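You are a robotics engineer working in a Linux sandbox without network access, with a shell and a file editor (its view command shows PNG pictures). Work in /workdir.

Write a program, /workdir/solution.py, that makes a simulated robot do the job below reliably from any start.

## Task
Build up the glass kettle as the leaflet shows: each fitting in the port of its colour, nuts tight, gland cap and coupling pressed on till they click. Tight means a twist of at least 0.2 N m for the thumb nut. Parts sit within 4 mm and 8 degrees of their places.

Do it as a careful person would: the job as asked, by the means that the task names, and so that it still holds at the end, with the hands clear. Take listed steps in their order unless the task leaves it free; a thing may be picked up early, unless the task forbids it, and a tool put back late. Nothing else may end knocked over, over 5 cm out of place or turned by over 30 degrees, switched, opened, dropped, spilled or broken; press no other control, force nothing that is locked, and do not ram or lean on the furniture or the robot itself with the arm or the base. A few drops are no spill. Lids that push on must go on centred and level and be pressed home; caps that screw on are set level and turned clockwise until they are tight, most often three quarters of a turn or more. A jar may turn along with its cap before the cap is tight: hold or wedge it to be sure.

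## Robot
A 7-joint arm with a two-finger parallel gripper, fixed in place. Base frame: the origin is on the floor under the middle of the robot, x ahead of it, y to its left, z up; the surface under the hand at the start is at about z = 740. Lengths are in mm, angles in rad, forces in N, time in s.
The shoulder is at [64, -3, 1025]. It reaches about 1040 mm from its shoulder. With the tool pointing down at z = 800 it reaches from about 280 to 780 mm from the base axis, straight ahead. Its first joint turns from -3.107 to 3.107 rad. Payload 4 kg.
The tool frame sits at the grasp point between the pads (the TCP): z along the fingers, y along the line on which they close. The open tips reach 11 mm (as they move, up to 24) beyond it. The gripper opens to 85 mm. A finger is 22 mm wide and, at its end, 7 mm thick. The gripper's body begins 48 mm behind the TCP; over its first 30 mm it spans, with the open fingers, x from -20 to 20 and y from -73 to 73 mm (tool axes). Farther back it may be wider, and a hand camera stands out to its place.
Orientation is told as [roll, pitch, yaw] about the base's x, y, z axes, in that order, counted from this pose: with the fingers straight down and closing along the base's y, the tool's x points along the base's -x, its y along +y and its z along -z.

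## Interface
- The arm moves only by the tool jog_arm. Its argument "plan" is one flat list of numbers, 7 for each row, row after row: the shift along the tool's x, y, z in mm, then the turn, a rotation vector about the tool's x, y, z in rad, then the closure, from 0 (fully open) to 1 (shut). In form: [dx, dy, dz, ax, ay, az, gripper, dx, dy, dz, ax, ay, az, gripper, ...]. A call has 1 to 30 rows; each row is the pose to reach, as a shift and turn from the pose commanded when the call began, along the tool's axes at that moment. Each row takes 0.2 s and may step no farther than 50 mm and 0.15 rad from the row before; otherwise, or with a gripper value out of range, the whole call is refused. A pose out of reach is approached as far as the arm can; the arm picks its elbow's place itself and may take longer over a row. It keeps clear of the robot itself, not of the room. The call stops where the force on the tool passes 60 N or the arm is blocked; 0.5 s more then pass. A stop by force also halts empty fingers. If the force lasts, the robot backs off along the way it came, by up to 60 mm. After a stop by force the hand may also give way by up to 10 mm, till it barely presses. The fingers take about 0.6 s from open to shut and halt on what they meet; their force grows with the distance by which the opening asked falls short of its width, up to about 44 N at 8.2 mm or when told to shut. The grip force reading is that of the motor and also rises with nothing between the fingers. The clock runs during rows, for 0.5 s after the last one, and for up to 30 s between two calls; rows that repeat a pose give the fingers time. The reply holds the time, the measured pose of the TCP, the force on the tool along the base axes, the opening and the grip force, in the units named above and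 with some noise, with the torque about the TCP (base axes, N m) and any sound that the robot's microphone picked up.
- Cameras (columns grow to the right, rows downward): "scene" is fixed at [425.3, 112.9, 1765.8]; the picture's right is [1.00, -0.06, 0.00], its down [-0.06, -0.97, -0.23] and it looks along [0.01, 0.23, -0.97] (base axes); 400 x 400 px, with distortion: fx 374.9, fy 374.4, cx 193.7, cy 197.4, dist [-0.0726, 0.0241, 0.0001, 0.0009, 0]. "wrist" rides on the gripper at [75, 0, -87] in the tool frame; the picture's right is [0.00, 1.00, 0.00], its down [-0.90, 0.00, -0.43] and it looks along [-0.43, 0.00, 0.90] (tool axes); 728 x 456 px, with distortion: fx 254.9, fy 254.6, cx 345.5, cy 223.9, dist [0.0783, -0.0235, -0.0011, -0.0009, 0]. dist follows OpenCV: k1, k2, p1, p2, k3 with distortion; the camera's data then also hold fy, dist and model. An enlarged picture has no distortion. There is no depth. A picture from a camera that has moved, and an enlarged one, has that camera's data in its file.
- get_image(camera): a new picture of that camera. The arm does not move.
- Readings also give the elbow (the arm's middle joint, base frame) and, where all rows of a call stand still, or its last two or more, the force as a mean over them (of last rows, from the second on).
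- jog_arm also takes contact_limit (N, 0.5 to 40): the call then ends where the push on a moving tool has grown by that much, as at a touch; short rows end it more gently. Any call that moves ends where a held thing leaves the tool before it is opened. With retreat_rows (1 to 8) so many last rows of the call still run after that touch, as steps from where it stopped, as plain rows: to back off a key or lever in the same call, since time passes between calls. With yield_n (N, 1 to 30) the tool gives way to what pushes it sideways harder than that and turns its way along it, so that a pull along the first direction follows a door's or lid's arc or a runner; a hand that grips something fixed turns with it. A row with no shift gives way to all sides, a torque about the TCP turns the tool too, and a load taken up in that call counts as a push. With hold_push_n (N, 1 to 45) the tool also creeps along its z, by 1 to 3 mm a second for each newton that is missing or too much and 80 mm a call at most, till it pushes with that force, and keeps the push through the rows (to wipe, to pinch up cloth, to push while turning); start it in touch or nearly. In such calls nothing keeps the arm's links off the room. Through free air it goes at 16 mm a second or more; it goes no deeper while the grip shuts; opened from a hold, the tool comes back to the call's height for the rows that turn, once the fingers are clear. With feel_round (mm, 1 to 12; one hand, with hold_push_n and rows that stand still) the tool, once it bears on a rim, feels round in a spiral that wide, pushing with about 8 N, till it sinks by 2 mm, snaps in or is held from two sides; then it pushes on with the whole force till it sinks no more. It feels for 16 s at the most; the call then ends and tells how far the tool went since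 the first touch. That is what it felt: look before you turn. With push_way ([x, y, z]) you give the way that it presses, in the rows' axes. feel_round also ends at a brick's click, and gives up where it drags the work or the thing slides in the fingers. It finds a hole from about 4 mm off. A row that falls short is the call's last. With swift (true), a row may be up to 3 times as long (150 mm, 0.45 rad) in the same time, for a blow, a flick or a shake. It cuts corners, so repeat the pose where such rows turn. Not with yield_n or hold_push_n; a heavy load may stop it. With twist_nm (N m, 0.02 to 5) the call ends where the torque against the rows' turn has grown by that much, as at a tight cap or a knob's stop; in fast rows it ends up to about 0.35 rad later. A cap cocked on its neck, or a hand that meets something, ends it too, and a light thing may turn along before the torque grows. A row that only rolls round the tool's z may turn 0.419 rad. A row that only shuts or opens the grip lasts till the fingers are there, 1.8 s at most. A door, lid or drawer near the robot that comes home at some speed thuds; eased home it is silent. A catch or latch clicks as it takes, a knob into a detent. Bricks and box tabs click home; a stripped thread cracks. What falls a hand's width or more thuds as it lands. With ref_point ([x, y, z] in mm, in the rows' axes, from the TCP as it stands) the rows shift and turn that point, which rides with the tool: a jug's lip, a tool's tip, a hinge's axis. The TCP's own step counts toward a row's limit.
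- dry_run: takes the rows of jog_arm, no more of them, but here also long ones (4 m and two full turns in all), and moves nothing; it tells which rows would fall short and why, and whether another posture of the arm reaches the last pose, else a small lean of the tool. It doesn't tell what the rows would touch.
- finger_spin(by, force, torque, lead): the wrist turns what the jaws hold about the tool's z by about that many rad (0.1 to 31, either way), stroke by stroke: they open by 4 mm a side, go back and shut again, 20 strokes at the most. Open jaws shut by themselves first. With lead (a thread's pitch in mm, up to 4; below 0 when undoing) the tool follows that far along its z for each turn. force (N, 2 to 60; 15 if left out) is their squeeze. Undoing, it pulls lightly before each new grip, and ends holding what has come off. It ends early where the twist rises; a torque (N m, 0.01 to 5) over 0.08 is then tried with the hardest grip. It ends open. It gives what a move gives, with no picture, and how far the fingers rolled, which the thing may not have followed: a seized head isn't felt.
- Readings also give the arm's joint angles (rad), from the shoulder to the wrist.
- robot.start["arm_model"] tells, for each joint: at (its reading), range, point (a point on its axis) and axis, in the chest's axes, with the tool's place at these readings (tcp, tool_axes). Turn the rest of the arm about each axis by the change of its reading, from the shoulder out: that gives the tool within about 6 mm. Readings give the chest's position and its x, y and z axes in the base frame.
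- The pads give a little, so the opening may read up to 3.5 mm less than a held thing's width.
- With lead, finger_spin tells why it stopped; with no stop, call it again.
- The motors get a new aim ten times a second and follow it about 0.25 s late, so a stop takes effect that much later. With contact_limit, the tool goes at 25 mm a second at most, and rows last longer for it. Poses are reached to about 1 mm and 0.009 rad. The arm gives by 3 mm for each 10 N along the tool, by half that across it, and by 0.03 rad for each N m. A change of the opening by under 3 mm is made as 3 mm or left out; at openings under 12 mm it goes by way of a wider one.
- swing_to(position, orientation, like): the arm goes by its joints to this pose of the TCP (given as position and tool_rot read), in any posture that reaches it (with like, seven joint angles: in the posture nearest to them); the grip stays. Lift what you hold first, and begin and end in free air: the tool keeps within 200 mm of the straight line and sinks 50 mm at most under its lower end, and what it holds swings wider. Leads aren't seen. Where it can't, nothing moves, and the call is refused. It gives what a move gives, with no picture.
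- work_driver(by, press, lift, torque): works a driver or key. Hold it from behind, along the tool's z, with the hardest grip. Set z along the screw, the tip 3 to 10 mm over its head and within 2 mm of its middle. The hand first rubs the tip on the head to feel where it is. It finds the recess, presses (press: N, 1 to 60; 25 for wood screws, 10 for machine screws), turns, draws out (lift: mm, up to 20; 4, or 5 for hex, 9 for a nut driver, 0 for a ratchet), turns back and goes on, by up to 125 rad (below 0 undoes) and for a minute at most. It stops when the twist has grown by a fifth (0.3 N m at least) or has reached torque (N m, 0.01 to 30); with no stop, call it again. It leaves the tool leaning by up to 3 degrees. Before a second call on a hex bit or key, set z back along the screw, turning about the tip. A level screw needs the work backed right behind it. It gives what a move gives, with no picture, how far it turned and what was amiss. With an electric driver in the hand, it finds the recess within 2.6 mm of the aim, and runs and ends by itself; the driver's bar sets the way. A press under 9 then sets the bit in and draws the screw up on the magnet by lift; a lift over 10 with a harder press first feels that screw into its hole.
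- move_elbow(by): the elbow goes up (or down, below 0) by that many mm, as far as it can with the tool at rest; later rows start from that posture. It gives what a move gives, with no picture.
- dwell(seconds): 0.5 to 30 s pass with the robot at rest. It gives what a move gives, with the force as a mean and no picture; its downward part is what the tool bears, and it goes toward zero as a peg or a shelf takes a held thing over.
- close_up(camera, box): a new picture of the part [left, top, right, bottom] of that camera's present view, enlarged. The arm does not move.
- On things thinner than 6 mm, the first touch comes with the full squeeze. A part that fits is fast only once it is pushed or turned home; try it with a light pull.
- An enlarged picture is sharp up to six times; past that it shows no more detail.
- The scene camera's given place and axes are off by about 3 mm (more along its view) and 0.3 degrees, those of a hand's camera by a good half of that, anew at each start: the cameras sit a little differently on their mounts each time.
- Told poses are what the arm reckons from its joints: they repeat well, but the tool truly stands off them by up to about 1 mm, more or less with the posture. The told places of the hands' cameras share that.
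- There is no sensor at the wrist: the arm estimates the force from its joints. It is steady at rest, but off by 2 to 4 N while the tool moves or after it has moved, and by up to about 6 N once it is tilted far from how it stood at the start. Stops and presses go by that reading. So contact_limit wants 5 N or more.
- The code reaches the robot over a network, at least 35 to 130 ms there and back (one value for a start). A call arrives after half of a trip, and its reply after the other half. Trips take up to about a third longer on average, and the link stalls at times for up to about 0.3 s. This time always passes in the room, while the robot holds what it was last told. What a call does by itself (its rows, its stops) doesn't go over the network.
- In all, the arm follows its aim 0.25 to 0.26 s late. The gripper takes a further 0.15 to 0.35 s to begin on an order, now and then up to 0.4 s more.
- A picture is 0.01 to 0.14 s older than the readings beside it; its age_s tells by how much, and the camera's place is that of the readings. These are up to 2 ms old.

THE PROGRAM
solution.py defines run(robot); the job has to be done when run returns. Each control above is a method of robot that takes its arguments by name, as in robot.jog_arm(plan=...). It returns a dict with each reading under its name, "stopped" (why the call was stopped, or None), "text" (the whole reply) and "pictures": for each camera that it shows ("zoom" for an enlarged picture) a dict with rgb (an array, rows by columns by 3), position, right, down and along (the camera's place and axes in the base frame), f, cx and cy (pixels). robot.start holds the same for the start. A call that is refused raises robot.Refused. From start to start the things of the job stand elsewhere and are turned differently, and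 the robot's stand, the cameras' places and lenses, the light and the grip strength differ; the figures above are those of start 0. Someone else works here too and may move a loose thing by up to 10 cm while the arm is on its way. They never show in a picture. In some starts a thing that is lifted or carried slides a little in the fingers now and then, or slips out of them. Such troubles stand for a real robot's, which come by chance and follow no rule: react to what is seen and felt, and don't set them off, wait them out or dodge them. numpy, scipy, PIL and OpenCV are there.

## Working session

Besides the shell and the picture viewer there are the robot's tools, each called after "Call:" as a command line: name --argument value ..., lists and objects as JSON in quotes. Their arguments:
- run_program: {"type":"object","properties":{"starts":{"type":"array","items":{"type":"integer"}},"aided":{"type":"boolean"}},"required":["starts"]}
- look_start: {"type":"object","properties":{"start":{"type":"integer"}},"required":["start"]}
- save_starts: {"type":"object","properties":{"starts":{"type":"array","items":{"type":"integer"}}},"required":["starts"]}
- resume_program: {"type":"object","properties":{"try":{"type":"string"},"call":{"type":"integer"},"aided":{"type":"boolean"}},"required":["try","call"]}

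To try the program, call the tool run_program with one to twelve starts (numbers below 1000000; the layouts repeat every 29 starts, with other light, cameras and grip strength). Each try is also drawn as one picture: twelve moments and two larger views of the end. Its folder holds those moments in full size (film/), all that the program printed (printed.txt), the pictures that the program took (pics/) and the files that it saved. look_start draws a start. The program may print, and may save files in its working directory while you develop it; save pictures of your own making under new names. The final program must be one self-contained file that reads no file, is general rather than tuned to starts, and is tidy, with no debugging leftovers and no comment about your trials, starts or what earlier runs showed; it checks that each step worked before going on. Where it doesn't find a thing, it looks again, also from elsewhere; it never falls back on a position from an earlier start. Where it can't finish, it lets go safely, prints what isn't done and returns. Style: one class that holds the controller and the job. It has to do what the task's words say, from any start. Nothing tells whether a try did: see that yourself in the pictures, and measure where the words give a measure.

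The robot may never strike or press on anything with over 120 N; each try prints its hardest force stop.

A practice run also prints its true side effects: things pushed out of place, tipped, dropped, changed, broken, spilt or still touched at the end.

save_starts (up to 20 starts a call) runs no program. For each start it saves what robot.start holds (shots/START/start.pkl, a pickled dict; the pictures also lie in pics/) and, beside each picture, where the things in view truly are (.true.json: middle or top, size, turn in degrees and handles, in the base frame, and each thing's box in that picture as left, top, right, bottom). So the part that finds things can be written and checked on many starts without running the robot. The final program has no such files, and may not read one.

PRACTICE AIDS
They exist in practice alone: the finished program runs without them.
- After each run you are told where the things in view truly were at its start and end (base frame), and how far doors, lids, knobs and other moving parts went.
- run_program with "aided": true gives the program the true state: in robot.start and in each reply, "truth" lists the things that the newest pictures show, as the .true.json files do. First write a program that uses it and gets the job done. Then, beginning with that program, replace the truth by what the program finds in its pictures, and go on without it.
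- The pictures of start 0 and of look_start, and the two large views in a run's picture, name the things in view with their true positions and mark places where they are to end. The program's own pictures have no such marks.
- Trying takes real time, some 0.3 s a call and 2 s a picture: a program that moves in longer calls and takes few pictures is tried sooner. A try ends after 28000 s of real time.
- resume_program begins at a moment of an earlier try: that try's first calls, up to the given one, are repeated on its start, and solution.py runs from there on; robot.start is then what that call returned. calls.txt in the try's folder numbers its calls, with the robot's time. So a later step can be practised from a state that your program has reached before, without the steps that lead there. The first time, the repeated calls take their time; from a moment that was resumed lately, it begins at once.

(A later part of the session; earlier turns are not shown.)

```bash
cd /workdir; cat dev/c_vision.py dev/d_find.py
```

```text
# ---------------------------------------------------------------- pictures

#                     red  yellow  blue  green  black  hole  white
TYPICAL = np.array([(200, 62, 60), (235, 190, 60), (55, 90, 175), (55, 135, 75), (55, 55, 56), (15, 15, 15),
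                    (200, 200, 198), (0, 0, 0), (0, 0, 0), (0, 0, 0), (0, 0, 0), (0, 0, 0), (100, 120, 108)], float)
OPPONENT = np.array([(1 / 3, 1 / 3, 1 / 3), (1.5, -1.5, 0), (0, -1.5, 1.5)])
MAT_TINT = np.array([-0.19, 0.0, -0.11])
RED_MAP, YELLOW_MAP, BLUE_MAP, GREEN_MAP, DARK_MAP, LIGHT_MAP, MAT_MAP, BLUE_MAT_MAP = range(8)


def balance_of(pictures):
    """Gains that bring the green mat in these pictures to a standard colour and brightness."""
    logs = np.vstack([np.log(cv2.blur(p["rgb"].astype(np.float32), (5, 5))[::3, ::3] + 1).reshape(-1, 3)
                      for p in pictures])
    tint = logs[:, [0, 2]] - logs[:, [1]]
    greenish = (tint[:, 0] < -0.06) & (tint[:, 1] < 0.03) & (tint.sum(1) < -0.14) & (tint.sum(1) > -0.55)
    if greenish.sum() < 100:
        return np.ones(3)
    centre = np.median(tint[greenish], 0)
    for _ in range(3):
        mat = np.linalg.norm(tint - centre, axis=1) < 0.07
        centre = np.median(tint[mat], 0)
    return np.exp(MAT_TINT - [centre[0], 0, centre[1]]) * 120 / np.exp(np.median(logs[mat, 1]))


def make_view(picture, gains, mount=None, width=None):
    """A picture with its camera's pose; for the hand camera, corrected by how it sits on its mount."""
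    rgb = picture["rgb"]
    if "dist" in picture:
        lens = np.array([(picture["f"], 0, picture["cx"]), (0, picture["fy"], picture["cy"]), (0, 0, 1)])
        plain = np.array([(picture["f"], 0, picture["cx"]), (0, picture["f"], picture["cy"]), (0, 0, 1)])
        rgb = cv2.undistort(rgb, lens, np.array(picture["dist"], float), None, plain)
    axes = frame(picture["along"], picture["right"])
    view = {"rgb": rgb.astype(np.float32) * np.float32(gains), "f": picture["f"], "width": width,
            "centre": np.array([picture["cx"], picture["cy"]]),
            "eye": np.array(picture["position"], float), "axes": axes}
    if mount is not None:
        tool_axes = axes @ camera_axes().T
        view["tool"] = (view["eye"] - tool_axes @ CAMERA_AT, tool_axes)
        remount(view, mount)
    return view


def camera_axes():
    return frame([-np.sin(CAMERA_LEAN), 0, np.cos(CAMERA_LEAN)], [0, 1, 0])


def remount(view, mount):
    view["eye"], view["axes"] = compose(view["tool"], (CAMERA_AT + mount[:3], turn(mount[3:]) @ camera_axes()))


def project(view, points):
    """Pixels and depths of points."""
    local = (points - view["eye"]) @ view["axes"]
    depth = np.maximum(local[..., 2], 1.0)
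    return view["f"] * local[..., :2] / depth[..., None] + view["centre"], depth


def rays_of(view, pixels):
    slopes = (np.asarray(pixels, float) - view["centre"]) / view["f"]
    return unit(np.concatenate([slopes, np.ones(slopes.shape[:-1] + (1,))], -1) @ view["axes"].T)


def in_picture(view, pixels, margin=0):
    height, width = view["rgb"].shape[:2]
    return ((pixels >= margin) & (pixels <= np.array([width, height]) - 1 - margin)).all(-1)


def rectify(view, image, grid, height):
    """The image as it falls on a level plane, on a grid (pose of its corner, cell, columns and rows)."""
    (corner, axes), cell, size = grid
    lens = np.array([(view["f"], 0, view["centre"][0]), (0, view["f"], view["centre"][1]), (0, 0, 1)])
    to_camera = view["axes"].T @ np.stack([cell * axes[:, 0], cell * axes[:, 1], corner + height * UP - view["eye"]], 1)
    plane = cv2.warpPerspective(image, lens @ to_camera, size, flags=cv2.INTER_LINEAR | cv2.WARP_INVERSE_MAP)
    plane[to_camera[2, 0] * np.arange(size[0]) + to_camera[2, 1] * np.arange(size[1])[:, None] < -to_camera[2, 2]] = 0
    return plane


def grid_round(centre, axes, half_x, half_y, cell):
    corner = np.r_[centre[:2], TABLE_Z] - axes @ [half_x, half_y, 0]
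    return (corner, axes), cell, (int(2 * half_x / cell) + 1, int(2 * half_y / cell) + 1)


def grid_points(grid, rows, columns, heights):
    return placed(grid[0], np.stack([columns * grid[1], rows * grid[1], heights], -1))


def ring_mean(image, inner, outer, cell):
    """The mean of a grid over a ring round each cell."""
    offsets = np.arange(-int(outer / cell) - 1, int(outer / cell) + 2) * cell
    radius = np.hypot(offsets, offsets[:, None])
    mask = np.clip((outer - radius) / cell + 0.5, 0, 1) * (np.clip((radius - inner) / cell + 0.5, 0, 1) if inner else 1)
    return cv2.filter2D(image, -1, np.float32(mask / mask.sum()), borderType=cv2.BORDER_CONSTANT)


def behind_hand(view, points):
    """Which points the hand hides from its own camera."""
    if "tool" not in view:
        return np.zeros(len(points), bool)
    to_tool = inverse(view["tool"])
    eye = placed(to_tool, view["eye"])
    ways = placed(to_tool, points) - eye + 1e-9
    spans = (hand_boxes(view["width"] + 2)[None, FINGERS_AND_PALM] - eye) / ways[:, None, None]
    enter, leave = spans.min(2).max(-1), spans.max(2).min(-1)
    return ((enter < leave) & (enter < 1) & (leave > 0)).any(1)


def open_part(view):
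    """Mask of the pixels that show the room and not the hand."""
    if "open" not in view:
        mask = (view["rgb"].max(-1) > 0).astype(np.uint8)
        if "tool" in view:
            for box in hand_boxes(view["width"])[FINGERS_AND_PALM]:
                corners = np.array(list(itertools.product(*(box + [[-2], [2]]).T)))
                pixels = project(view, placed(view["tool"], corners))[0]
                cv2.fillConvexPoly(mask, cv2.convexHull(np.clip(pixels, -2e4, 2e4).astype(np.int32)), 0)
        view["open"] = mask.astype(np.float32)
    return view["open"]


def colour_maps(view):
    """How far (0 to 255) each pixel is red, yellow, blue, green, dark, light, green mat or blue mat."""
    if "maps" not in view:
        def above(value, level, softness):
            return np.clip(0.5 + (value - level) / softness, 0, 1)

        logs = np.log(cv2.GaussianBlur(view["rgb"], (0, 0), 0.8) + 3)
        u, v = logs[..., 0] - logs[..., 1], logs[..., 2] - logs[..., 1]
        light = logs.max(-1) - np.log(123, dtype=np.float32)
        red = above(u, 0.42, 0.2) * above(v, -0.5, 0.2)
        yellow = above(-v, 0.4, 0.2) * above(u, -0.1, 0.1) * (1 - red)
        blue = above(v, 0.33, 0.14)
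        green = above(-u, 0.43, 0.15) * above(-v, 0.2, 0.1)
        rest = np.clip(1 - red - yellow - blue - green, 0, 1)
        lit = above(light, -0.95, 0.3)
        mat = rest * lit * above(-u - 0.6 * v, 0.14, 0.08) * above(-u, 0.08, 0.05) * above(-v, 0.0, 0.06)
        blue_mat = (rest - mat) * lit * above(v - u, 0.2, 0.1)
        grey = rest - mat - blue_mat
        pale = above(light, -0.1, 0.3)
        maps = np.stack([red, yellow, blue, green, grey * (1 - pale), grey * pale, mat, blue_mat], -1)
        view["maps"] = (255 * maps * open_part(view)[..., None]).astype(np.uint8)
    return view["maps"]


def cast(faces, eye, rays):
    """Distance to and material of what rays from an eye meet first, all in a shape's own frame."""
    x, y, r0, h0, r1, h1, material = faces.T
    slope = (r1 - r0) / (h1 - h0)
    ex, ey, radius = eye[0] - x, eye[1] - y, r0 + slope * (eye[2] - h0)
    dx, dy, dz = rays.T[:, :, None]
    a = dx * dx + dy * dy - (slope * dz) ** 2 + 1e-12
    b = ex * dx + ey * dy - radius * slope * dz
    square = b * b - a * (ex * ex + ey * ey - radius * radius)
    root = np.sqrt(np.maximum(square, 0))
    nearest = np.full(square.shape, np.inf)
    for t in ((-b - root) / a, (-b + root) / a):
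        share = (eye[2] + t * dz - h0) / (h1 - h0)
        nearest = np.where((square > 0) & (t > 0) & (share >= 0) & (share <= 1), np.minimum(nearest, t), nearest)
    distance = nearest.min(1)
    return distance, np.where(np.isfinite(distance), material[nearest.argmin(1)], AIR).astype(int)


def outline_of(faces, eye, spacing):
    """Points and directions along all rims and flanks of a shape, and which of them are flanks."""
    points, ways, flank = [], [], []
    rims = np.unique(np.vstack([faces[:, :4], faces[:, [0, 1, 4, 5]]]).round(1), axis=0)
    for x, y, r, h in rims[rims[:, 2] > 1]:
        count = int(np.clip(2 * np.pi * r / spacing, 12, 140))
        out = heading(np.arange(count) * 2 * np.pi / count)
        points.append([x, y, h] + r * out)
        ways.append(np.cross(UP, out))
        flank += [False] * count
    for x, y, r0, h0, r1, h1, _ in faces[np.abs(faces[:, 5] - faces[:, 3]) > 2.5]:
        count = int(np.clip(abs(h1 - h0) / spacing, 1, 40))
        slope = (r1 - r0) / (h1 - h0)
        h = h0 + (h1 - h0) * (np.arange(count) + 0.5) / count
        r = r0 + slope * (h - h0)
        cosine = (r[0] + slope * (eye[2] - h[0])) / max(np.hypot(eye[0] - x, eye[1] - y), 1e-6)
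        for side in (-1, 1) if abs(cosine) < 1 else ():
            out = heading(azimuth(eye[:2] - [x, y]) + side * np.arccos(cosine))
            points.append([x, y, 0] + r[:, None] * out + h[:, None] * UP)
            ways.append(np.tile(unit(slope * out + UP), (count, 1)))
            flank += [True] * count
    return np.vstack(points), np.vstack(ways), np.array(flank)


def edges_of(shape, pose, view, others=()):
    """The edges of a shape that a view should show, each with the change of colour across it."""
    faces = SHAPES[shape]
    eye = placed(inverse(pose), view["eye"])
    points, ways, flank = outline_of(faces, eye, max(1.5, 4 * np.linalg.norm(eye) / view["f"]))
    keep = in_picture(view, project(view, placed(pose, points))[0], 3) & ~behind_hand(view, placed(pose, points))
    points, ways, flank = points[keep], ways[keep], flank[keep]
    across = unit(np.cross(ways, points - eye))
    (near_a, a), (near_b, b) = (cast(faces, eye, unit(points + side * across - eye)) for side in (0.3, -0.3))
    distance = np.linalg.norm(points - eye, axis=1)
    keep = (np.maximum(near_a, near_b) > distance - 1.0) & (np.minimum(near_a, near_b) < distance + 4.0)
    keep &= (a != BLADES) & (b != BLADES) & ~((a == b) & (flank | np.isin(a, (GLASS, COIL, HOLE, MIRROR, BLACK))))
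    keep &= ~(np.isin(a, (GLASS, COIL)) & np.isin(b, (GLASS, COIL)))
    for other, other_pose in others:
        to_other = inverse(other_pose)
        origin = placed(to_other, view["eye"])
        keep &= cast(SHAPES[other], origin, unit(placed(to_other, placed(pose, points)) - origin))[0] > distance - 0.5
    points, across, flank, a, b = points[keep], across[keep], flank[keep], a[keep], b[keep]
    coloured = (a <= GREEN) | (b <= GREEN)
    vague = (a > WHITE) & (a < AIR), (b > WHITE) & (b < AIR)
    change = (TYPICAL[np.where(vague[0], AIR, a)] - TYPICAL[np.where(vague[1], AIR, b)]) @ OPPONENT.T
    change[coloured & (a != HOLE) & (b != HOLE), 0] = 0
    unsigned = (a == b) | ((vague[0] | vague[1]) & (np.minimum(a, b) > WHITE))
    change[unsigned] = 0
    shiny = (np.isin(a, (STEEL, MIRROR)) | np.isin(b, (STEEL, MIRROR))) & (np.maximum(a, b) == AIR)
    weight = np.where(shiny & flank, 0.15, np.where(unsigned, 0.4, 1.0))
    return {"points": points, "across": across, "change": unit(change), "unsigned": unsigned, "weight": weight}


def edge_pixels(edges, pose, view):
    """Where the edges lie in the picture, the directions across them, and their size of a pixel."""
    pixels, depth = project(view, placed(pose, edges["points"]))
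    normals = unit(project(view, placed(pose, edges["points"] + edges["across"]))[0] - pixels)
    return pixels, normals, depth / view["f"]


def edge_strength(edges, view, pixels, normals, steps):
    """Contrast of the expected kind at so many pixels across each edge."""
    if "opponent" not in view:
        view["opponent"] = cv2.GaussianBlur(view["rgb"] @ np.float32(OPPONENT.T), (0, 0), 0.8)
    along = normals[:, ::-1] * [1, -1]

    def sample(shift):
        at = pixels[:, None] + (steps + shift)[None, :, None] * normals[:, None]
        return sum(cv2.remap(view["opponent"], np.float32(at + k * along[:, None]), None, cv2.INTER_LINEAR,
                             borderMode=cv2.BORDER_REPLICATE) for k in (-1.5, 0, 1.5)) / 3

    a, b = sample(1.2), sample(-1.2)
    signed = np.maximum(np.einsum("nkc,nc->nk", a - b, edges["change"]), 0)
    contrast = np.where(edges["unsigned"][:, None], np.linalg.norm(a - b, axis=-1), signed)
    return contrast, (a[..., 0] + b[..., 0]) / 2 + 25


def nearest_edges(edges, pose, view, reach):
    """For each edge: how far off (mm) the likeliest edge within reach lies, and how distinct it is."""
    pixels, normals, scale = edge_pixels(edges, pose, view)
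    span = max(reach / np.median(scale), 2.0)
    stride = max(0.5, span / 30)
    steps = np.arange(-np.ceil(span / stride) - 1, np.ceil(span / stride) + 2) * stride
    contrast, brightness = edge_strength(edges, view, pixels, normals, steps)
    left, mid, right = contrast[:, :-2], contrast[:, 1:-1], contrast[:, 2:]
    relative = mid / brightness[:, 1:-1]
    merit = ((mid >= left) & (mid > right)) * relative ** 2 / (relative ** 2 + 0.09 ** 2)
    best = (merit * np.exp(-(steps[1:-1] / span) ** 2)).argmax(1)
    rows = np.arange(len(best))
    left, mid, right = left[rows, best], mid[rows, best], right[rows, best]
    offset = steps[1:-1][best] + stride * np.clip((right - left) / (2 * (2 * mid - left - right) + 1e-6), -0.5, 0.5)
    return offset * scale, merit[rows, best], scale


def best_shift(all_edges, pose, views, shifts):
    """The shift of a pose that lays its edges on the most contrast."""
    total = np.zeros(len(shifts))
    for edges, view in zip(all_edges, views):
        pixels, normals, scale = edge_pixels(edges, pose, view)
        offsets = (edges["across"] @ pose[1].T @ shifts.T) / scale[:, None]
        span = int(np.abs(offsets).max()) + 1
        contrast, brightness = edge_strength(edges, view, pixels, normals, np.arange(-span, span + 1.0))
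        relative = contrast / brightness
        merit = ndimage.gaussian_filter1d(relative / (relative + 0.15), max(0.7, 0.4 / np.median(scale)), axis=1)
        total += edges["weight"] @ np.take_along_axis(merit, np.round(offsets).astype(int) + span, 1)
    return shifts[total.argmax()]


def fit(shape, pose, views, spread, search=0.0, reach=2.0, finest=0.7, others=(), mount=None, about=None,
        axes=np.eye(3)):
    """Fits a pose to the edges in some views.

    spread tells how far the pose may be off (three shifts, three turns, along axes and about a point).
    With mount, the hand camera's place on its mount is fitted too, in place.
    Returns the pose and the share of its edges that the views bear out.
    """
    middle = UP * length_of(shape) / 2 if about is None else about
    start = (placed(pose, middle), pose[1])
    basis = np.kron(np.eye(2), axes)
    count = 6 if mount is None else 12
    belief = np.diag(1 / np.array([1.0] * 6 + [2.0] * 3 + [0.004] * 3) ** 2)[:count, :count]
    belief[:6, :6] = basis @ np.diag(1 / np.array(spread, float) ** 2) @ basis.T

    def visible():
        pairs = [(edges_of(shape, pose, view, others), view) for view in views]
        return [pair for pair in pairs if len(pair[0]["points"]) > 10]

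    pairs = visible()
    if pairs and search:
        grids = [np.linspace(-1, 1, 2 * int(min(search, 2 * s) / max(0.6, search / 9)) + 1) for s in spread[:3]]
        grids = [g * min(search, 2 * s) * (len(g) > 1) for g, s in zip(grids, spread[:3])]
        shifts = np.array(list(itertools.product(*grids))) @ axes.T
        pose = (pose[0] + best_shift([e for e, _ in pairs], pose, [v for _, v in pairs], shifts), pose[1])
    support = 0.0
    for step, within in enumerate(np.geomspace(reach, finest, 9)):
        pairs = visible() if step % 3 == 0 else pairs
        if not pairs:
            return pose, 0.0
        centre = placed(pose, middle)
        state = np.r_[centre - start[0], turn_of(pose[1] @ start[1].T), () if mount is None else mount]
        normal, gradient, borne, due = belief.copy(), -belief @ state, 0.0, 0.0
        for edges, view in pairs:
            offset, merit, scale = nearest_edges(edges, pose, view, within)
            points, across = placed(pose, edges["points"]), edges["across"] @ pose[1].T
            rows = [across, np.cross(points - centre, across)]
            if mount is not None:
                rows += [-across @ view["tool"][1], -np.cross(points - view["eye"], across) @ view["tool"][1]]
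            rows = np.hstack(rows)
            noise = 0.35 * within + 0.3 * scale
            weight = edges["weight"] * merit / (1 + (offset / noise) ** 2) / noise ** 2
            normal += rows.T @ (rows * weight[:, None])
            gradient += rows.T @ (offset * weight)
            borne += edges["weight"] @ (merit * (np.abs(offset) < 0.65 * finest + 0.7 * scale))
            due += edges["weight"].sum()
        change = np.linalg.solve(normal, gradient)
        rotation = turn(change[3:6]) @ pose[1]
        pose, support = (centre + change[:3] - rotation @ middle, rotation), borne / due
        if mount is not None:
            mount += change[6:]
            for view in views:
                remount(view, mount)
    return pose, support


# ---------------------------------------------------------------- finding things

# What marks a part in a picture: the mark's height on the part, and rings (map, inner, outer, weight).
MARKS = {
    "plate": (10, ((DARK_MAP, 50, 59, 1), (DARK_MAP, 66, 80, -0.7), (RED_MAP, 22, 52, 3), (YELLOW_MAP, 22, 52, 3),
                   (BLUE_MAP, 22, 52, 3))),
    "ring": (12, ((RED_MAP, 45, 59, 1), (RED_MAP, 30, 41, -0.5), (RED_MAP, 63, 72, -0.5))),
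    "coupling": (13, ((GREEN_MAP, 0, 10, 1), (GREEN_MAP, 16, 22, -1))),
    "stopper": (23, ((YELLOW_MAP, 0, 10, 1), (YELLOW_MAP, 16, 22, -1))),
    "nozzle": (24, ((BLUE_MAP, 0, 10, 1), (BLUE_MAP, 16, 22, -1))),
    "nut": (16, ((LIGHT_MAP, 5, 12, 1), (LIGHT_MAP, 15, 20, -1), (DARK_MAP, 0, 3.5, 0.3))),
    "funnel": (38.5, ((YELLOW_MAP, 0, 10, 1), (YELLOW_MAP, 16, 22, -1))),
    "pocket": (78, ((RED_MAP, 0, 10, 1), (RED_MAP, 16, 22, -1))),
    "condenser": (52, ((BLUE_MAP, 0, 11, 1), (BLUE_MAT_MAP, 0, 11, 1), (BLUE_MAP, 18, 26, -1),
                       (BLUE_MAT_MAP, 18, 26, -1))),
    "stirrer": (27, ((LIGHT_MAP, 0, 13, 1), (LIGHT_MAP, 26, 36, -1))),
    "thermometer": (84, ((LIGHT_MAP, 0, 13, 1), (DARK_MAP, 0, 13, 0.5), (LIGHT_MAP, 20, 27, -1),
                         (DARK_MAP, 20, 27, -0.5))),
    "cap": (10, ((DARK_MAP, 0, 12, 1), (DARK_MAP, 17, 23, -1))),
    "gland": (44, ((LIGHT_MAP, 7, 12, 1), (LIGHT_MAP, 0, 4.5, -1), (LIGHT_MAP, 18, 26, -0.4))),
}
LOOKS = np.zeros((AIR, 8))
LOOKS[[RED, YELLOW, BLUE, GREEN], [RED_MAP, YELLOW_MAP, BLUE_MAP, GREEN_MAP]] = 1
LOOKS[[BLACK, HOLE, WHITE, STEEL, GLASS, BLADES], DARK_MAP] = 1, 1, 0.3, 0.6, 0.5, 0.3
LOOKS[[WHITE, STEEL, GLASS, BLADES, COIL], LIGHT_MAP] = 1, 1, 1, 1, 0.7
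LOOKS[COIL, [BLUE_MAP, BLUE_MAT_MAP]] = 1
TEMPLATE_ANGLES = np.linspace(0, np.pi, 19)


def level_maps(view, grid, height):
    maps = colour_maps(view)
    return np.dstack([rectify(view, np.ascontiguousarray(maps[..., k:k + 4]), grid, height) for k in (0, 4)]) / np.float32(255)


def find_flange(views):
    """Likely places of the kettle's dark flange, the best first."""
    cell = 4.0
    grid = grid_round(np.array([400.0, 0.0]), np.eye(3), 700, 900, cell)
    total = 0
    for view in views:
        maps = level_maps(view, grid, 95)
        dark = maps[..., DARK_MAP]
        band = ring_mean(dark, 65, 79, cell) - (ring_mean(dark, 0, 55, cell) + ring_mean(dark, 88, 108, cell)) / 2
        total = total + (np.maximum(band, 0) * ring_mean(maps[..., MAT_MAP], 88, 108, cell)
                         * (0.3 + ring_mean(maps[..., LIGHT_MAP], 0, 55, cell)) * ring_mean(maps.sum(-1), 65, 79, cell))
    rows, columns = np.nonzero((total == ndimage.maximum_filter(total, 25)) & (total > 0.02))
    return list(grid_points(grid, rows, columns, 0 * rows)[np.argsort(-total[rows, columns])])


def find_marks(views, grid, shapes, heights):
    """For each shape, the points where the views agree on its mark, the likeliest first."""
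    volumes = {shape: [] for shape in shapes}
    for height in heights:
        maps = sum(level_maps(view, grid, height) for view in views)
        maps /= np.maximum(maps.sum(-1, keepdims=True), 1.5) + 0.3
        for shape in shapes:
            volumes[shape].append(sum(weight * ring_mean(maps[..., k], inner, outer, grid[1])
                                      for k, inner, outer, weight in MARKS[shape][1]))
    marks = {}
    for shape, volume in volumes.items():
        volume = np.array(volume)
        layers, rows, columns = np.nonzero((volume == ndimage.maximum_filter(volume, (7, 9, 9))) & (volume > 0.1))
        order = np.argsort(-volume[layers, rows, columns])
        marks[shape] = grid_points(grid, rows, columns, heights[layers])[order]
    return marks


@lru_cache(maxsize=None)
def templates_of(shape):
    """Sample points on and round a shape and their weights on the colour maps, for each angle of view."""
    faces, length = SHAPES[shape], length_of(shape)
    radius = faces[:, [2, 4]].max()
    cell = max(0.7, np.sqrt(length * radius) / 60)
    all_points, all_weights = np.zeros((len(TEMPLATE_ANGLES), 200, 3)), np.zeros((len(TEMPLATE_ANGLES), 200, 8))
    for k, angle in enumerate(TEMPLATE_ANGLES):
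        toward = np.array([np.sin(angle), 0, np.cos(angle)])
        half = length / 2 * abs(toward[0]) + radius * abs(toward[2]) + 8
        u, v = np.meshgrid(np.arange(-half, half, cell), np.arange(-radius - 8, radius + 8, cell))
        plane = (u[..., None] * np.cross(toward, [0, 1, 0]) + v[..., None] * [0, 1, 0]).reshape(-1, 3)
        rays = unit(plane - 420 * toward)
        eye = UP * length / 2 + 420 * toward
        distance, material = cast(faces, eye, rays)
        gap, nearest = ndimage.distance_transform_edt((material == AIR).reshape(u.shape), return_indices=True)
        nearest, gap = np.ravel_multi_index(tuple(nearest), u.shape).ravel(), gap.ravel() * cell
        points = eye + rays * distance[nearest, None]
        shares = np.sqrt(np.bincount(material, minlength=AIR + 1)[:AIR] * LOOKS.any(1))
        shares[[GLASS, BLADES, HOLE]] *= 0.6, 0.6, 2
        shares, used = shares / max(shares.sum(), 1), 0
        for kind in np.flatnonzero(shares > 0.04):
            for sign, among in ((1, gap == 0), (-1, (gap > 2.5) & (gap < 7))):
                among = np.flatnonzero(among & (material[nearest] == kind))
                among = among[np.linspace(0, len(among) - 1, min(len(among), int(100 * shares[kind]))).astype(int)]
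                all_points[k, used:used + len(among)] = points[among]
                all_weights[k, used:used + len(among)] = sign * shares[kind] * LOOKS[kind] / max(len(among), 1)
                used += len(among)
    return np.float32(all_points), np.float32(all_weights / 255)


def likeness(shape, feet, axes, views):
    """How much the views look like the shape standing on these feet along these axes."""
    points, weights = templates_of(shape)
    total = 0
    for view in views:
        toward = unit(view["eye"] - feet - axes * length_of(shape) / 2)
        nearest = np.round(np.arccos(np.clip((toward * axes).sum(1), -1, 1)) / TEMPLATE_ANGLES[1]).astype(int)
        samples = feet[:, None] + points[nearest] @ frame(axes, toward + 1e-6).transpose(0, 2, 1)
        maps = colour_maps(view)
        pixels = np.clip(project(view, samples)[0].round().astype(int), 0, np.array(maps.shape[1::-1]) - 1)
        total = total + np.einsum("nkc,nkc->n", maps[pixels[..., 1], pixels[..., 0]], weights[nearest])
    return total / len(views)


def lowest_point(shape, feet, axes):
    """Heights above the table of the lowest points of a shape."""
    radii, heights = SHAPES[shape][:, [2, 4]].ravel(), SHAPES[shape][:, [3, 5]].ravel()
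    rise = axes[..., 2:]
    return feet[..., 2] - TABLE_Z + (heights * rise - radii * np.sqrt(np.maximum(1 - rise ** 2, 0))).min(-1)


def match_at(shape, mark, views, stance):
    """How much the views look like a shape with its mark near a point, at best, and at what pose.

    stance is 1 for upright, -1 for upside down and 0 for lying or leaning.
    """
    random = np.random.default_rng(0)
    height, length = MARKS[shape][0], length_of(shape)
    if stance:
        axes = np.tile(stance * UP, (40, 1))
        marks = mark + random.normal(0, 1, axes.shape) * [2, 2, 6]
    else:
        level = heading(np.linspace(0, 2 * np.pi, int(length), endpoint=False))
        axes = unit(np.vstack([level + rise * UP for rise in (-0.1, 0.0, 0.1)] + [sphere(int(3 * length))]))
        axes = axes[np.abs(axes[:, 2]) < (0.95 if length > 80 else 0.35)]
        marks = mark + 0 * axes
        marks[:, 2] -= np.clip(lowest_point(shape, marks - axes * height, axes) - 3, -15, 15) * (np.abs(axes[:, 2]) < 0.3)
    shifts = {"condenser": (-26, -13, 0, 13, 26), "stirrer": (-14, 0, 14)}.get(shape, (0,))
    marks, axes = np.vstack([marks + shift * axes for shift in shifts]), np.tile(axes, (len(shifts), 1))
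    for scatter in (3.5, 2.5, 1.5, 1.0, 0.0):
        feet = marks - axes * height
        lowest = lowest_point(shape, feet, axes)
        scores = (likeness(shape, feet, axes, views) + 0.02 * np.minimum(lowest + 2, 0)
                  - 0.003 * np.clip(lowest - 2, 0, 10 if stance > 0 else 40))
        best = np.argsort(-scores)[:8]
        if not scatter:
            return scores[best[0]], (feet[best[0]], frame(axes[best[0]]))
        parents = np.repeat(best, 12)
        tilt = random.normal(0, scatter / max(length / 2, 40), (len(parents), 3)) * (stance == 0)
        marks = np.vstack([marks[best], marks[parents] + random.normal(0, scatter, (len(parents), 3))])
        axes = np.vstack([axes[best], unit(axes[parents] + tilt)])


def plate_at(centre, views):
    """The pose of the head plate near a point, turned as its coloured ports tell."""
    grid = grid_round(centre, np.eye(3), 52, 52, 2.0)
    maps = sum(level_maps(view, grid, centre[2] - TABLE_Z + 12) for view in views)
    rows, columns = np.indices(maps.shape[:2]) - 26
    places = (columns + 1j * rows) * (np.hypot(rows, columns) < 26)
    spin = sum((maps[..., colour] * places).sum() * (port[0] - 1j * port[1]) for colour, port in PORTS.items())
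    return centre - 10 * UP, turn(UP * np.angle(spin))


def middle_of(shape, pose):
    return placed(pose, UP * length_of(shape) / 2)


def depth_in(shape, pose, points):
    """How deep points lie within a shape's outer surface; below zero outside of it."""
    local = placed(inverse(pose), points)[..., None, :]
    x, y, r0, h0, r1, h1, _ = SHAPES[shape].T
    height = np.clip(local[..., 2], np.minimum(h0, h1), np.maximum(h0, h1))
    share = (height - h0) / (h1 - h0)
    radius = np.where(np.abs(h1 - h0) < 0.1, np.maximum(r0, r1), r0 + share * (r1 - r0))
    across = np.hypot(local[..., 0] - x, local[..., 1] - y)
    depth = np.where(shape == "ring", 8 - np.abs(across - 52), radius - across)
    outside = np.hypot(np.minimum(depth, 0), local[..., 2] - height)
    return np.where(outside > 0, -outside, depth).max(-1)


def views_of(point, views, kettle, count):
    """The views that show a point best."""
    def shows(view):
        way = point + np.linspace(0.02, 0.4, 12)[:, None] * (view["eye"] - point)
        hidden = (np.hypot(*(way - kettle[0])[:, :2].T) < 83) & (np.abs(way[:, 2] - kettle[0][2] - 60) < 45)
        return (in_picture(view, project(view, point)[0], 12) and not behind_hand(view, point[None])[0]
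                and (not hidden.any() or np.hypot(*(point - kettle[0])[:2]) < 60))

    return sorted(filter(shows, views), key=lambda view: np.linalg.norm(view["eye"] - point) / view["f"]
                  / unit(view["eye"] - point)[2])[:count]


def sightings(shape, marks, views, kettle, known):
    """Poses near the marks that the views bear out as this shape, each with its merit, the best first."""
    for other, pose in known:
        marks = marks[depth_in(other, pose, marks) < -3]
    matches = []
    for mark in marks[:{"plate": 2, "ring": 2, "stirrer": 20, "thermometer": 20}.get(shape, 12)]:
        chosen = views_of(mark, views, kettle, 4)
        if len(chosen) < 2:
            continue
        if shape in ("plate", "ring"):
            pose = plate_at(mark, chosen) if shape == "plate" else (mark, np.eye(3))
            matches.append((0.5, (pose[0] * [1, 1, 0] + TABLE_Z * UP, pose[1]), chosen, 1))
        else:
            matches += [(*match_at(shape, mark, chosen, stance), chosen, stance) for stance in (1, 0, -1)]
    found = []
    for stance, count in ((1, 7 if shape in ("nut", "gland") else 3), (0, 3), (-1, 2)):
        for score, pose, chosen, _ in sorted((m for m in matches if m[3] == stance), key=lambda m: -m[0])[:count]:
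            tilt = 0.01 if stance and shape != "ring" else 0.04
            pose, support = fit(shape, pose, chosen, [3, 3, 3, tilt, tilt, 0.06], search=4, reach=3, finest=1.3,
                                others=known)
            found.append((score + 0.12 * (stance > 0), support, pose))
    found.sort(key=lambda entry: -entry[0] - entry[1])
    return [entry for k, entry in enumerate(found)
            if all(np.linalg.norm(middle_of(shape, entry[2]) - middle_of(shape, better[2])) > 15 for better in found[:k])]
```

```bash
cd /workdir; cat dev/e_scenery.py dev/f_arm.py
```

```text
# ---------------------------------------------------------------- the other things on the bench

LEVELS = np.arange(0.0, 290.0, 6.0)
UNSEEN_HEIGHT = 280.0


def silhouettes(view, parts, margin=3.0):
    """Mask of the pixels that these parts cover."""
    mask = np.zeros(view["rgb"].shape[:2], np.uint8)
    circle = heading(np.arange(24) * np.pi / 12)
    for shape, pose in parts:
        faces = body_of(shape)
        faces[:, [2, 4]] += margin + 5 * (shape in ("funnel", "condenser"))
        for x, y, r0, h0, r1, h1, _ in faces:
            rims = np.vstack([[x, y, h0 - margin] + r0 * circle, [x, y, h1 + margin] + r1 * circle])
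            pixels = np.clip(project(view, placed(pose, rims))[0], -2e4, 2e4)
            cv2.fillConvexPoly(mask, cv2.convexHull(pixels.astype(np.int32)), 1)
    return mask


def height_map(views, grid, parts):
    """How high things other than the known parts stand.

    Nothing stands where a view sees past onto the mat; below that, a thing's top is where the views agree best.
    """
    evidence = []
    for view in views:
        maps = colour_maps(view)
        mat = (maps[..., MAT_MAP].astype(int) + maps[..., BLUE_MAT_MAP] > 150).astype(np.uint8)
        mat = cv2.erode(cv2.morphologyEx(mat, cv2.MORPH_CLOSE, np.ones((3, 3))), np.ones((3, 3)))
        telling = open_part(view) * (1 - silhouettes(view, parts))
        grey = cv2.GaussianBlur(np.log(view["rgb"].mean(-1) + 20), (0, 0), view["f"] / 220)
        evidence.append(np.dstack([open_part(view), telling, mat * telling, grey * telling]))
    heights = np.zeros(grid[2][::-1], np.float32)
    standing, least = np.ones(heights.shape, bool), np.full(heights.shape, np.inf)
    for level in LEVELS:
        seen, telling, mat, grey = np.stack([rectify(view, image, grid, level)
                                             for view, image in zip(views, evidence)]).transpose(3, 0, 1, 2)
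        count = telling.sum(0)
        standing &= mat.sum(0) < 0.6 + 0.1 * count
        if level == 0:
            front = ndimage.median_filter(ndimage.binary_opening(~standing, np.ones((5, 5))).argmax(0), 61)
            bench = np.arange(len(heights))[:, None] >= front
            standing &= count > 0.25 * seen.sum(0)
            heights[seen.sum(0) < 1.5] = UNSEEN_HEIGHT
        spread = np.abs(grey - telling * grey.sum(0) / (count + 1e-3)).sum(0)
        discord = ((cv2.GaussianBlur(spread, (0, 0), 4) + 0.03)
                   / (cv2.GaussianBlur(np.maximum(count - 1, 0), (0, 0), 4) + 0.1) - level / 1e4)
        better = standing & (discord < least) & (count > 1.5)
        heights[better], least[better] = level, discord[better]
    return ndimage.grey_opening(ndimage.median_filter(heights, 3) * bench, (2, 2))


def points_of(heights, grid):
    """Points on the tops and the walls of a height map."""
    rows, columns = np.indices(heights.shape)
    lowest = ndimage.minimum_filter(heights, 3)
    points = []
    for drop in np.arange(0, LEVELS[-1], 18):
        wall = (heights - drop > lowest) & ((drop == 0) | ((rows + columns) % 3 == 0))
        taken = wall | ((heights > 0) & (drop == 0) & (rows % 5 == 0) & (columns % 5 == 0))
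        points.append(grid_points(grid, rows[taken], columns[taken], heights[taken] - drop - 3))
    return np.vstack(points)


# ---------------------------------------------------------------- the job and its grips

# In the leaflet's order: what takes the part, its foot's place there, and how far above that its way in begins.
JOB = {
    "ring": ("kettle", (0, 0, 100), 40),
    "stirrer": ("kettle", (0, 0, 26), 15),
    "plate": ("kettle", (0, 0, 112), 94),
    "nut 1": ("plate", STUDS[0] + 10 * UP, 18),
    "nut 2": ("plate", STUDS[1] + 10 * UP, 18),
    "nut 3": ("plate", STUDS[2] + 10 * UP, 18),
    "gland": ("plate", (0, 0, 23), 71),
    "cap": ("gland", (0, 0, 37), 34),
    "coupling": ("stirrer", (0, 0, 165), 15),
    "pocket": ("plate", PORTS[RED] - 42 * UP, 68),
    "thermometer": ("pocket", (0, 0, 12), 72),
    "funnel": ("plate", PORTS[YELLOW] - 8 * UP, 34),
    "stopper": ("funnel", (0, 0, 115), 14),
    "condenser": ("plate", PORTS[BLUE] + 4 * UP, 22),
    "nozzle": ("condenser", (0, 0, 112), 14),
}

# Sections that the pads may take: lowest and highest point, and radius.
SECTIONS = {
    "ring": ((2, 12, 8),), "stirrer": ((130, 178, 5), (95, 140, 5), (55, 100, 5)), "plate": ((26, 44, 13.4),),
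    "nut": ((2, 17, 12.4),), "gland": ((21, 37, 13),), "cap": ((0, 13, 13),), "coupling": ((3, 22, 11),),
    "pocket": ((68, 84, 12),), "thermometer": ((78, 90, 17), (25, 60, 2.5)), "funnel": ((72, 103, 17), (111, 129, 12)),
    "stopper": ((14, 28, 11),), "condenser": ((107, 126, 12), (52, 78, 16)), "nozzle": ((14, 27, 11),),
}
SLIM = ("stirrer", "pocket", "thermometer", "funnel", "condenser")


def on_pads(points, width):
    behind_tip = finger_reach(width) - points[:, 2]
    return (np.abs(points[:, 0]) <= 11) & (behind_tip >= 0) & (behind_tip <= 38)


@lru_cache(maxsize=None)
def grips_of(shape):
    """Ways to hold a shape, each with its drawback, the tool's pose on it, the width and the tool's lean to it."""
    grips = []
    leans = np.radians((0, 15, 30, 45, 60, 75, 90, 135) if shape in SLIM else (0, 15, 30))
    for (low, high, radius), lean, side in itertools.product(SECTIONS[shape], leans, (1, -1)):
        width, tip = 2 * radius, finger_reach(2 * radius) * UP
        axis = np.array([-side * np.sin(lean), 0, -np.cos(lean)])
        outward = np.array([side * np.cos(lean), 0, -np.sin(lean)])
        if shape in SLIM and lean > 0.3:
            corner = tip - [11 * np.sign(outward[0]), 0, 0]
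            lines = [corner + bite * outward + np.arange(-40, 40)[:, None] * axis for bite in (5, 7, 10, 14, 20)]
            feet = [line[on_pads(line, width)].mean(0) - ((low + high) / 2 + rise) * axis
                    for line in lines for rise in (0, 4, 8)]
        else:
            feet = [tip + np.sin(lean) * (10 * outward - 11 * axis) - (low + rise) * axis
                    for rise in (2.5, 5, 8) if lean or side > 0]
        for foot in feet:
            touch = on_pads(foot + np.arange(low, high)[:, None] * axis, width).sum()
            part = (foot + [0, 52 * (shape == "ring"), 0], frame(axis, outward))
            if touch >= 5 and (shape == "ring" or gap_between(hand_boxes(width + 1), placed(part, surface_of(shape))) > 0):
                drawback = 6 / min(touch, 20) + 0.3 * lean + 0.3 * (side < 0)
                grips.append({"drawback": drawback, "tool": inverse(part), "width": width, "lean": lean})
    return grips


def resting_pose(shape, middle, direction):
    """How a part rests on the bench: a slim one lies with its top towards a direction, any other stands."""
    axes = UP[None]
    if shape in SLIM:
        rises = np.linspace(-0.3, 0.3, 61)[:, None]
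        axes = unit(heading(direction) + rises * UP)
    feet = np.r_[middle[:2], TABLE_Z] - axes * length_of(shape) / 2
    lowest = lowest_point(shape, feet, axes)
    return feet[lowest.argmax()] - lowest.max() * UP, frame(axes[lowest.argmax()], UP + heading(direction) / 9)


def above(pose, height):
    return pose[0] + height * UP, pose[1]


def rolled(pose, angle):
    return pose[0], pose[1] @ turn(UP * angle)


class KettleBuilder:
    """The arm's controller and the job."""

    def __init__(self, robot):
        self.robot = robot
        start = robot.start
        model, chest = start["arm_model"], np.array(start["chest position"])
        self.zero = np.array(model["at"])
        self.limits = np.array(model["range"])
        self.joint_points = np.array(model["point"]) + chest
        self.joint_axes = unit(model["axis"])
        self.zero_tool = (np.array(model["tcp"]) + chest, np.array(model["tool_axes"]).T)
        self.base = self.joint_points[0] * [1, 1, 0]
        self.lens = start["pictures"]["wrist"]
        self.gains = balance_of([self.lens])
        self.mount = np.zeros(6)
        self.opening = OPEN
        self.held = None
        self.loose = {}
        self.fitted = {}
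        self.scenery = np.zeros((0, 3))
        self.note(start)

    # ------------------------------------------------------------ the arm

    def note(self, reply):
        self.tool = (np.array(reply["position"], float),
                     Rotation.from_euler("xyz", reply["tool_rot"]).as_matrix() @ TOOL_DOWN)
        self.joints = np.array(reply["joint angles"])
        self.width = reply["width"]
        self.force = np.array(reply.get("mean force", reply["contact_force"]))
        return reply

    def forward(self, joints):
        """Tool poses, and the joints' points and axes, for rows of joint angles."""
        count = len(joints)
        shift, rotation = np.zeros((count, 3)), np.tile(np.eye(3), (count, 1, 1))
        points, axes = [], []
        for k, (point, axis) in enumerate(zip(self.joint_points, self.joint_axes)):
            points.append(shift + rotation @ point)
            axes.append(rotation @ axis)
            rotation = rotation @ turn(np.outer(joints[:, k] - self.zero[k], axis))
            shift = points[-1] - rotation @ point
        return shift + rotation @ self.zero_tool[0], rotation @ self.zero_tool[1], np.stack(points, 1), np.stack(axes, 1)

    def solve(self, positions, rotations, joints, rounds=25):
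        """Joint angles for tool poses, from a guess whose elbow swivel is kept, and how far they keep from trouble."""
        joints = np.array(joints, float)
        for _ in range(rounds):
            at, turned, points, axes = self.forward(joints)
            error = np.hstack([(positions - at) / 300, turn_of(rotations @ turned.transpose(0, 2, 1))])
            if np.abs(error).max() < 5e-4:
                break
            columns = np.concatenate([np.cross(axes, at[:, None] - points) / 300, axes], -1)
            columns[:, 2] = 0
            step = columns @ np.linalg.solve(columns.transpose(0, 2, 1) @ columns + 1e-3 * np.eye(6), error[..., None])
            joints += step[..., 0] / np.maximum(1, np.abs(step).max(1) / 0.6)
        margin = np.minimum(joints - self.limits[:, 0], self.limits[:, 1] - joints).min(1)
        margin = np.minimum.reduce([margin, joints[:, 3] - 0.2, joints[:, 5] - 0.1, joints[:, 1] + 0.7])
        return joints, np.where(np.abs(error).max(1) < 3e-3, margin, -1.0)

    def postures(self, tools):
        """The elbow-up posture for each tool pose, and how awkward it is (infinite where there is none)."""
        positions, rotations = (np.array([tool[k] for tool in tools]) for k in (0, 1))
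        guess = np.tile([0.0, 0.5, 0.0, 1.4, 0.0, 1.2, 0.0], (len(tools), 1))
        guess[:, 0] = azimuth((positions - WRIST_LENGTH * rotations[:, :, 2] - self.base).T)
        guess[:, 6] = wrap(azimuth(rotations[:, :, 0].T) - guess[:, 0])
        joints = self.solve(positions, rotations, guess)[0]
        flipped = wrap(joints[:, 5]) < 0
        joints[flipped] = (joints[flipped] + [0, 0, 0, 0, np.pi, 0, np.pi]) * [1, 1, 1, 1, 1, -1, 1]
        joints, margin = self.solve(positions, rotations, wrap(joints), 6)
        return joints, np.where(margin > 0.08, 4 * np.maximum(0.4 - margin, 0) + 0.1 * np.abs(joints[:, 4]), np.inf)

    def follow(self, tools, step=45.0, settle=0, **options):
        """Takes the tool through these poses; returns the last reply."""
        path = [self.tool]
        for position, rotation in tools:
            last_position, last_rotation = path[-1]
            swing = turn_of(rotation @ last_rotation.T)
            count = int(max(np.linalg.norm(position - last_position) / step, np.linalg.norm(swing) / 0.135)) + 1
            path += [(last_position + (position - last_position) * k / count, turn(swing * k / count) @ last_rotation)
                     for k in range(1, count + 1)]
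        path = path[1:] + path[-1:] * settle
        closure = float(np.clip(1 - self.opening / OPEN, 0, 1))
        reference = self.tool
        while True:
            rows, path = path[:30], path[30:]
            shifts = [compose(inverse(reference), pose) for pose in rows]
            plan = [float(x) for shift, rotation in shifts for x in (*shift, *turn_of(rotation), closure)]
            reply = self.note(self.robot.jog_arm(plan=plan, **options))
            if reply["stopped"] or not path:
                return reply
            reference = rows[-1]

    def move(self, tool, **options):
        return self.follow([tool], **options)

    def rise(self, height, **options):
        return self.move(above(self.tool, height), **options)

    def set_opening(self, opening):
        self.opening = float(np.clip(opening, 0, OPEN))
        return self.note(self.robot.jog_arm(plan=[0.0] * 6 + [1 - self.opening / OPEN]))

    def swing(self, tool, joints):
        try:
            self.note(self.robot.swing_to(
                position=tool[0].tolist(), like=joints.tolist(),
                orientation=Rotation.from_matrix(tool[1] @ TOOL_DOWN).as_euler("xyz").tolist()))
        except self.robot.Refused:
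            return False
        return True

    def joint_path(self, first, last):
        """Tool poses along a straight line between two postures, spaced to fit the arm's rows."""
        positions, rotations = self.forward(np.linspace(first, last, 200))[:2]
        effort = np.maximum(np.linalg.norm(np.diff(positions, axis=0), axis=1) / 42,
                            np.linalg.norm(turn_of(rotations[1:] @ rotations[:-1].transpose(0, 2, 1)), axis=1) / 0.115)
        effort = np.r_[0, np.cumsum(effort)]
        picks = np.searchsorted(effort, np.linspace(0, effort[-1], int(effort[-1]) + 2)[1:-1])
        return [(positions[k], rotations[k]) for k in picks]

    def parts(self, *but):
        """Shapes and poses of the kettle and of the parts that aren't in the hand."""
        return [(shape_of(name), pose) for name, pose in {**self.fitted, **self.loose}.items() if name not in but]

    def obstacles(self, *but):
        return np.vstack([self.scenery] + [placed(pose, surface_of(shape)) for shape, pose in self.parts(*but)])

    def room_at(self, tool, points):
        """How far the hand and what it holds would keep from these points and the table."""
        room = clearance(tool, hand_boxes(self.opening + 9), points)
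        if self.held:
            room = min(room, clearance(compose(tool, self.held["pose"]), box_of(shape_of(self.held["name"])), points))
        return room

    def raised(self, tool, joints, height):
        """A pose that the arm reaches at some height over a tool pose, or as nearly over it as can be."""
        outward = (tool[0] - WRIST_LENGTH * tool[1][:, 2] - self.base) * [1, 1, 0]
        pull = unit(outward) * np.sign(450 - np.linalg.norm(outward))
        positions = tool[0] + max(height - tool[0][2], 0) * UP + np.arange(0, 300, 20)[:, None] * pull
        postures, margin = self.solve(positions, np.tile(tool[1], (15, 1, 1)), np.tile(joints, (15, 1)))
        best = np.argmax(margin > 0.03)
        return (positions[best], tool[1]), postures[best]

    def travel(self, tool):
        """Takes the hand to a pose, over everything that stands in its way."""
        joints, points = self.postures([tool])[0][0], self.obstacles()
        for height in np.arange(min(self.tool[0][2], tool[0][2]), TABLE_Z + 600, 35):
            (first, start), (last, end) = self.raised(self.tool, self.joints, height), self.raised(tool, joints, height)
            path = [first] + self.joint_path(start, end) + [last]
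            if all(self.room_at(pose, points) > 25 for pose in path):
                break
        if np.abs(end - start).max() < 0.5:
            return self.follow(path + [tool], settle=1)
        self.move(first)
        line = unit(last[0] - first[0])
        stray = max(np.linalg.norm(np.cross(pose[0] - first[0], line)) for pose in path)
        if stray > 180 or not self.swing(last, end):
            self.follow(path[1:])
            if np.abs(self.joints - end).max() > 0.3:
                self.swing(last, end)
        return self.move(tool, settle=1)

    def easiest(self, tools, room=10.0):
        """Of these tool poses, the one with room round it that the arm takes most easily."""
        if not tools:
            return None
        joints, cost = self.postures(tools)
        cost += 0.25 * np.abs(joints - self.joints).max(1)
        points = self.obstacles()
        return next((tools[k] for k in np.argsort(cost)
                     if np.isfinite(cost[k]) and self.room_at(tools[k], points) > room), None)

    # ------------------------------------------------------------ the camera

    def camera_at(self, tool):
        eye, axes = compose(tool, (CAMERA_AT, camera_axes()))
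        return {"eye": eye, "axes": axes, "f": self.lens["f"], "centre": np.array([self.lens["cx"], self.lens["cy"]])}

    def picture(self, points, border=0.0):
        """An enlarged picture from the hand's camera that shows these points and so many mm round them."""
        pixels, depth = project(self.camera_at(self.tool), np.atleast_2d(points))
        size = np.array(self.lens["rgb"].shape[1::-1], float)
        pad = (border * self.lens["f"] / depth)[:, None]
        low, high = (pixels - pad).min(0), (pixels + pad).max(0)
        half = size / 2 * np.clip(((high - low) / size).max(), 1 / 6, 1)
        centre = np.clip((low + high) / 2, half, size - half)
        box = np.r_[centre - half, centre + half].round().astype(int).tolist()
        picture = self.robot.close_up(camera="wrist", box=box)["pictures"]["zoom"]
        return make_view(picture, self.gains, self.mount, self.width)

    def viewpoints(self, eye, target):
        """Tool poses that put the camera at eye and see the target clear of the fingers."""
        sight = unit(target - eye)
        tools = []
        for yaw in np.arange(16) * np.pi / 8:
            for clear in (0.2, 0.45):
                rotation = frame(sight, -heading(yaw)) @ turn([0, CAMERA_LEAN - clear, 0])
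                if rotation[2, 2] < -0.45:
                    tools.append((eye - rotation @ CAMERA_AT, rotation))
        return tools

    def look_from(self, eye, target, border):
        """A picture of a target from an eye point, or from as near to it as the arm gets."""
        outward = unit((eye - self.base) * [1, 1, 0])
        for pull in np.arange(0, 300, 35) * np.sign(520 - (eye - self.base) @ outward):
            tool = self.easiest(self.viewpoints(eye + pull * outward, target), room=30)
            if tool:
                self.travel(tool)
                return [self.picture(target, border)]
        return []

    def two_views(self, tool, points, border):
        """Pictures from a little aside of a tool pose and from the pose itself, where the hand stays."""
        sideways = azimuth(tool[1][:, 1])
        views = []
        for angles in ((0, np.pi), (np.pi / 2, -np.pi / 2, 0.8, -0.8, 2.3, -2.3)):
            aside = self.easiest([(tool[0] + 40 * UP + 70 * heading(sideways + a), tool[1]) for a in angles])
            if aside:
                self.travel(aside)
                views.append(self.picture(points, border))
                self.follow([above(tool, 40), tool], settle=1)
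                break
        else:
            self.travel(tool)
        return views + [self.picture(points, border)]
```

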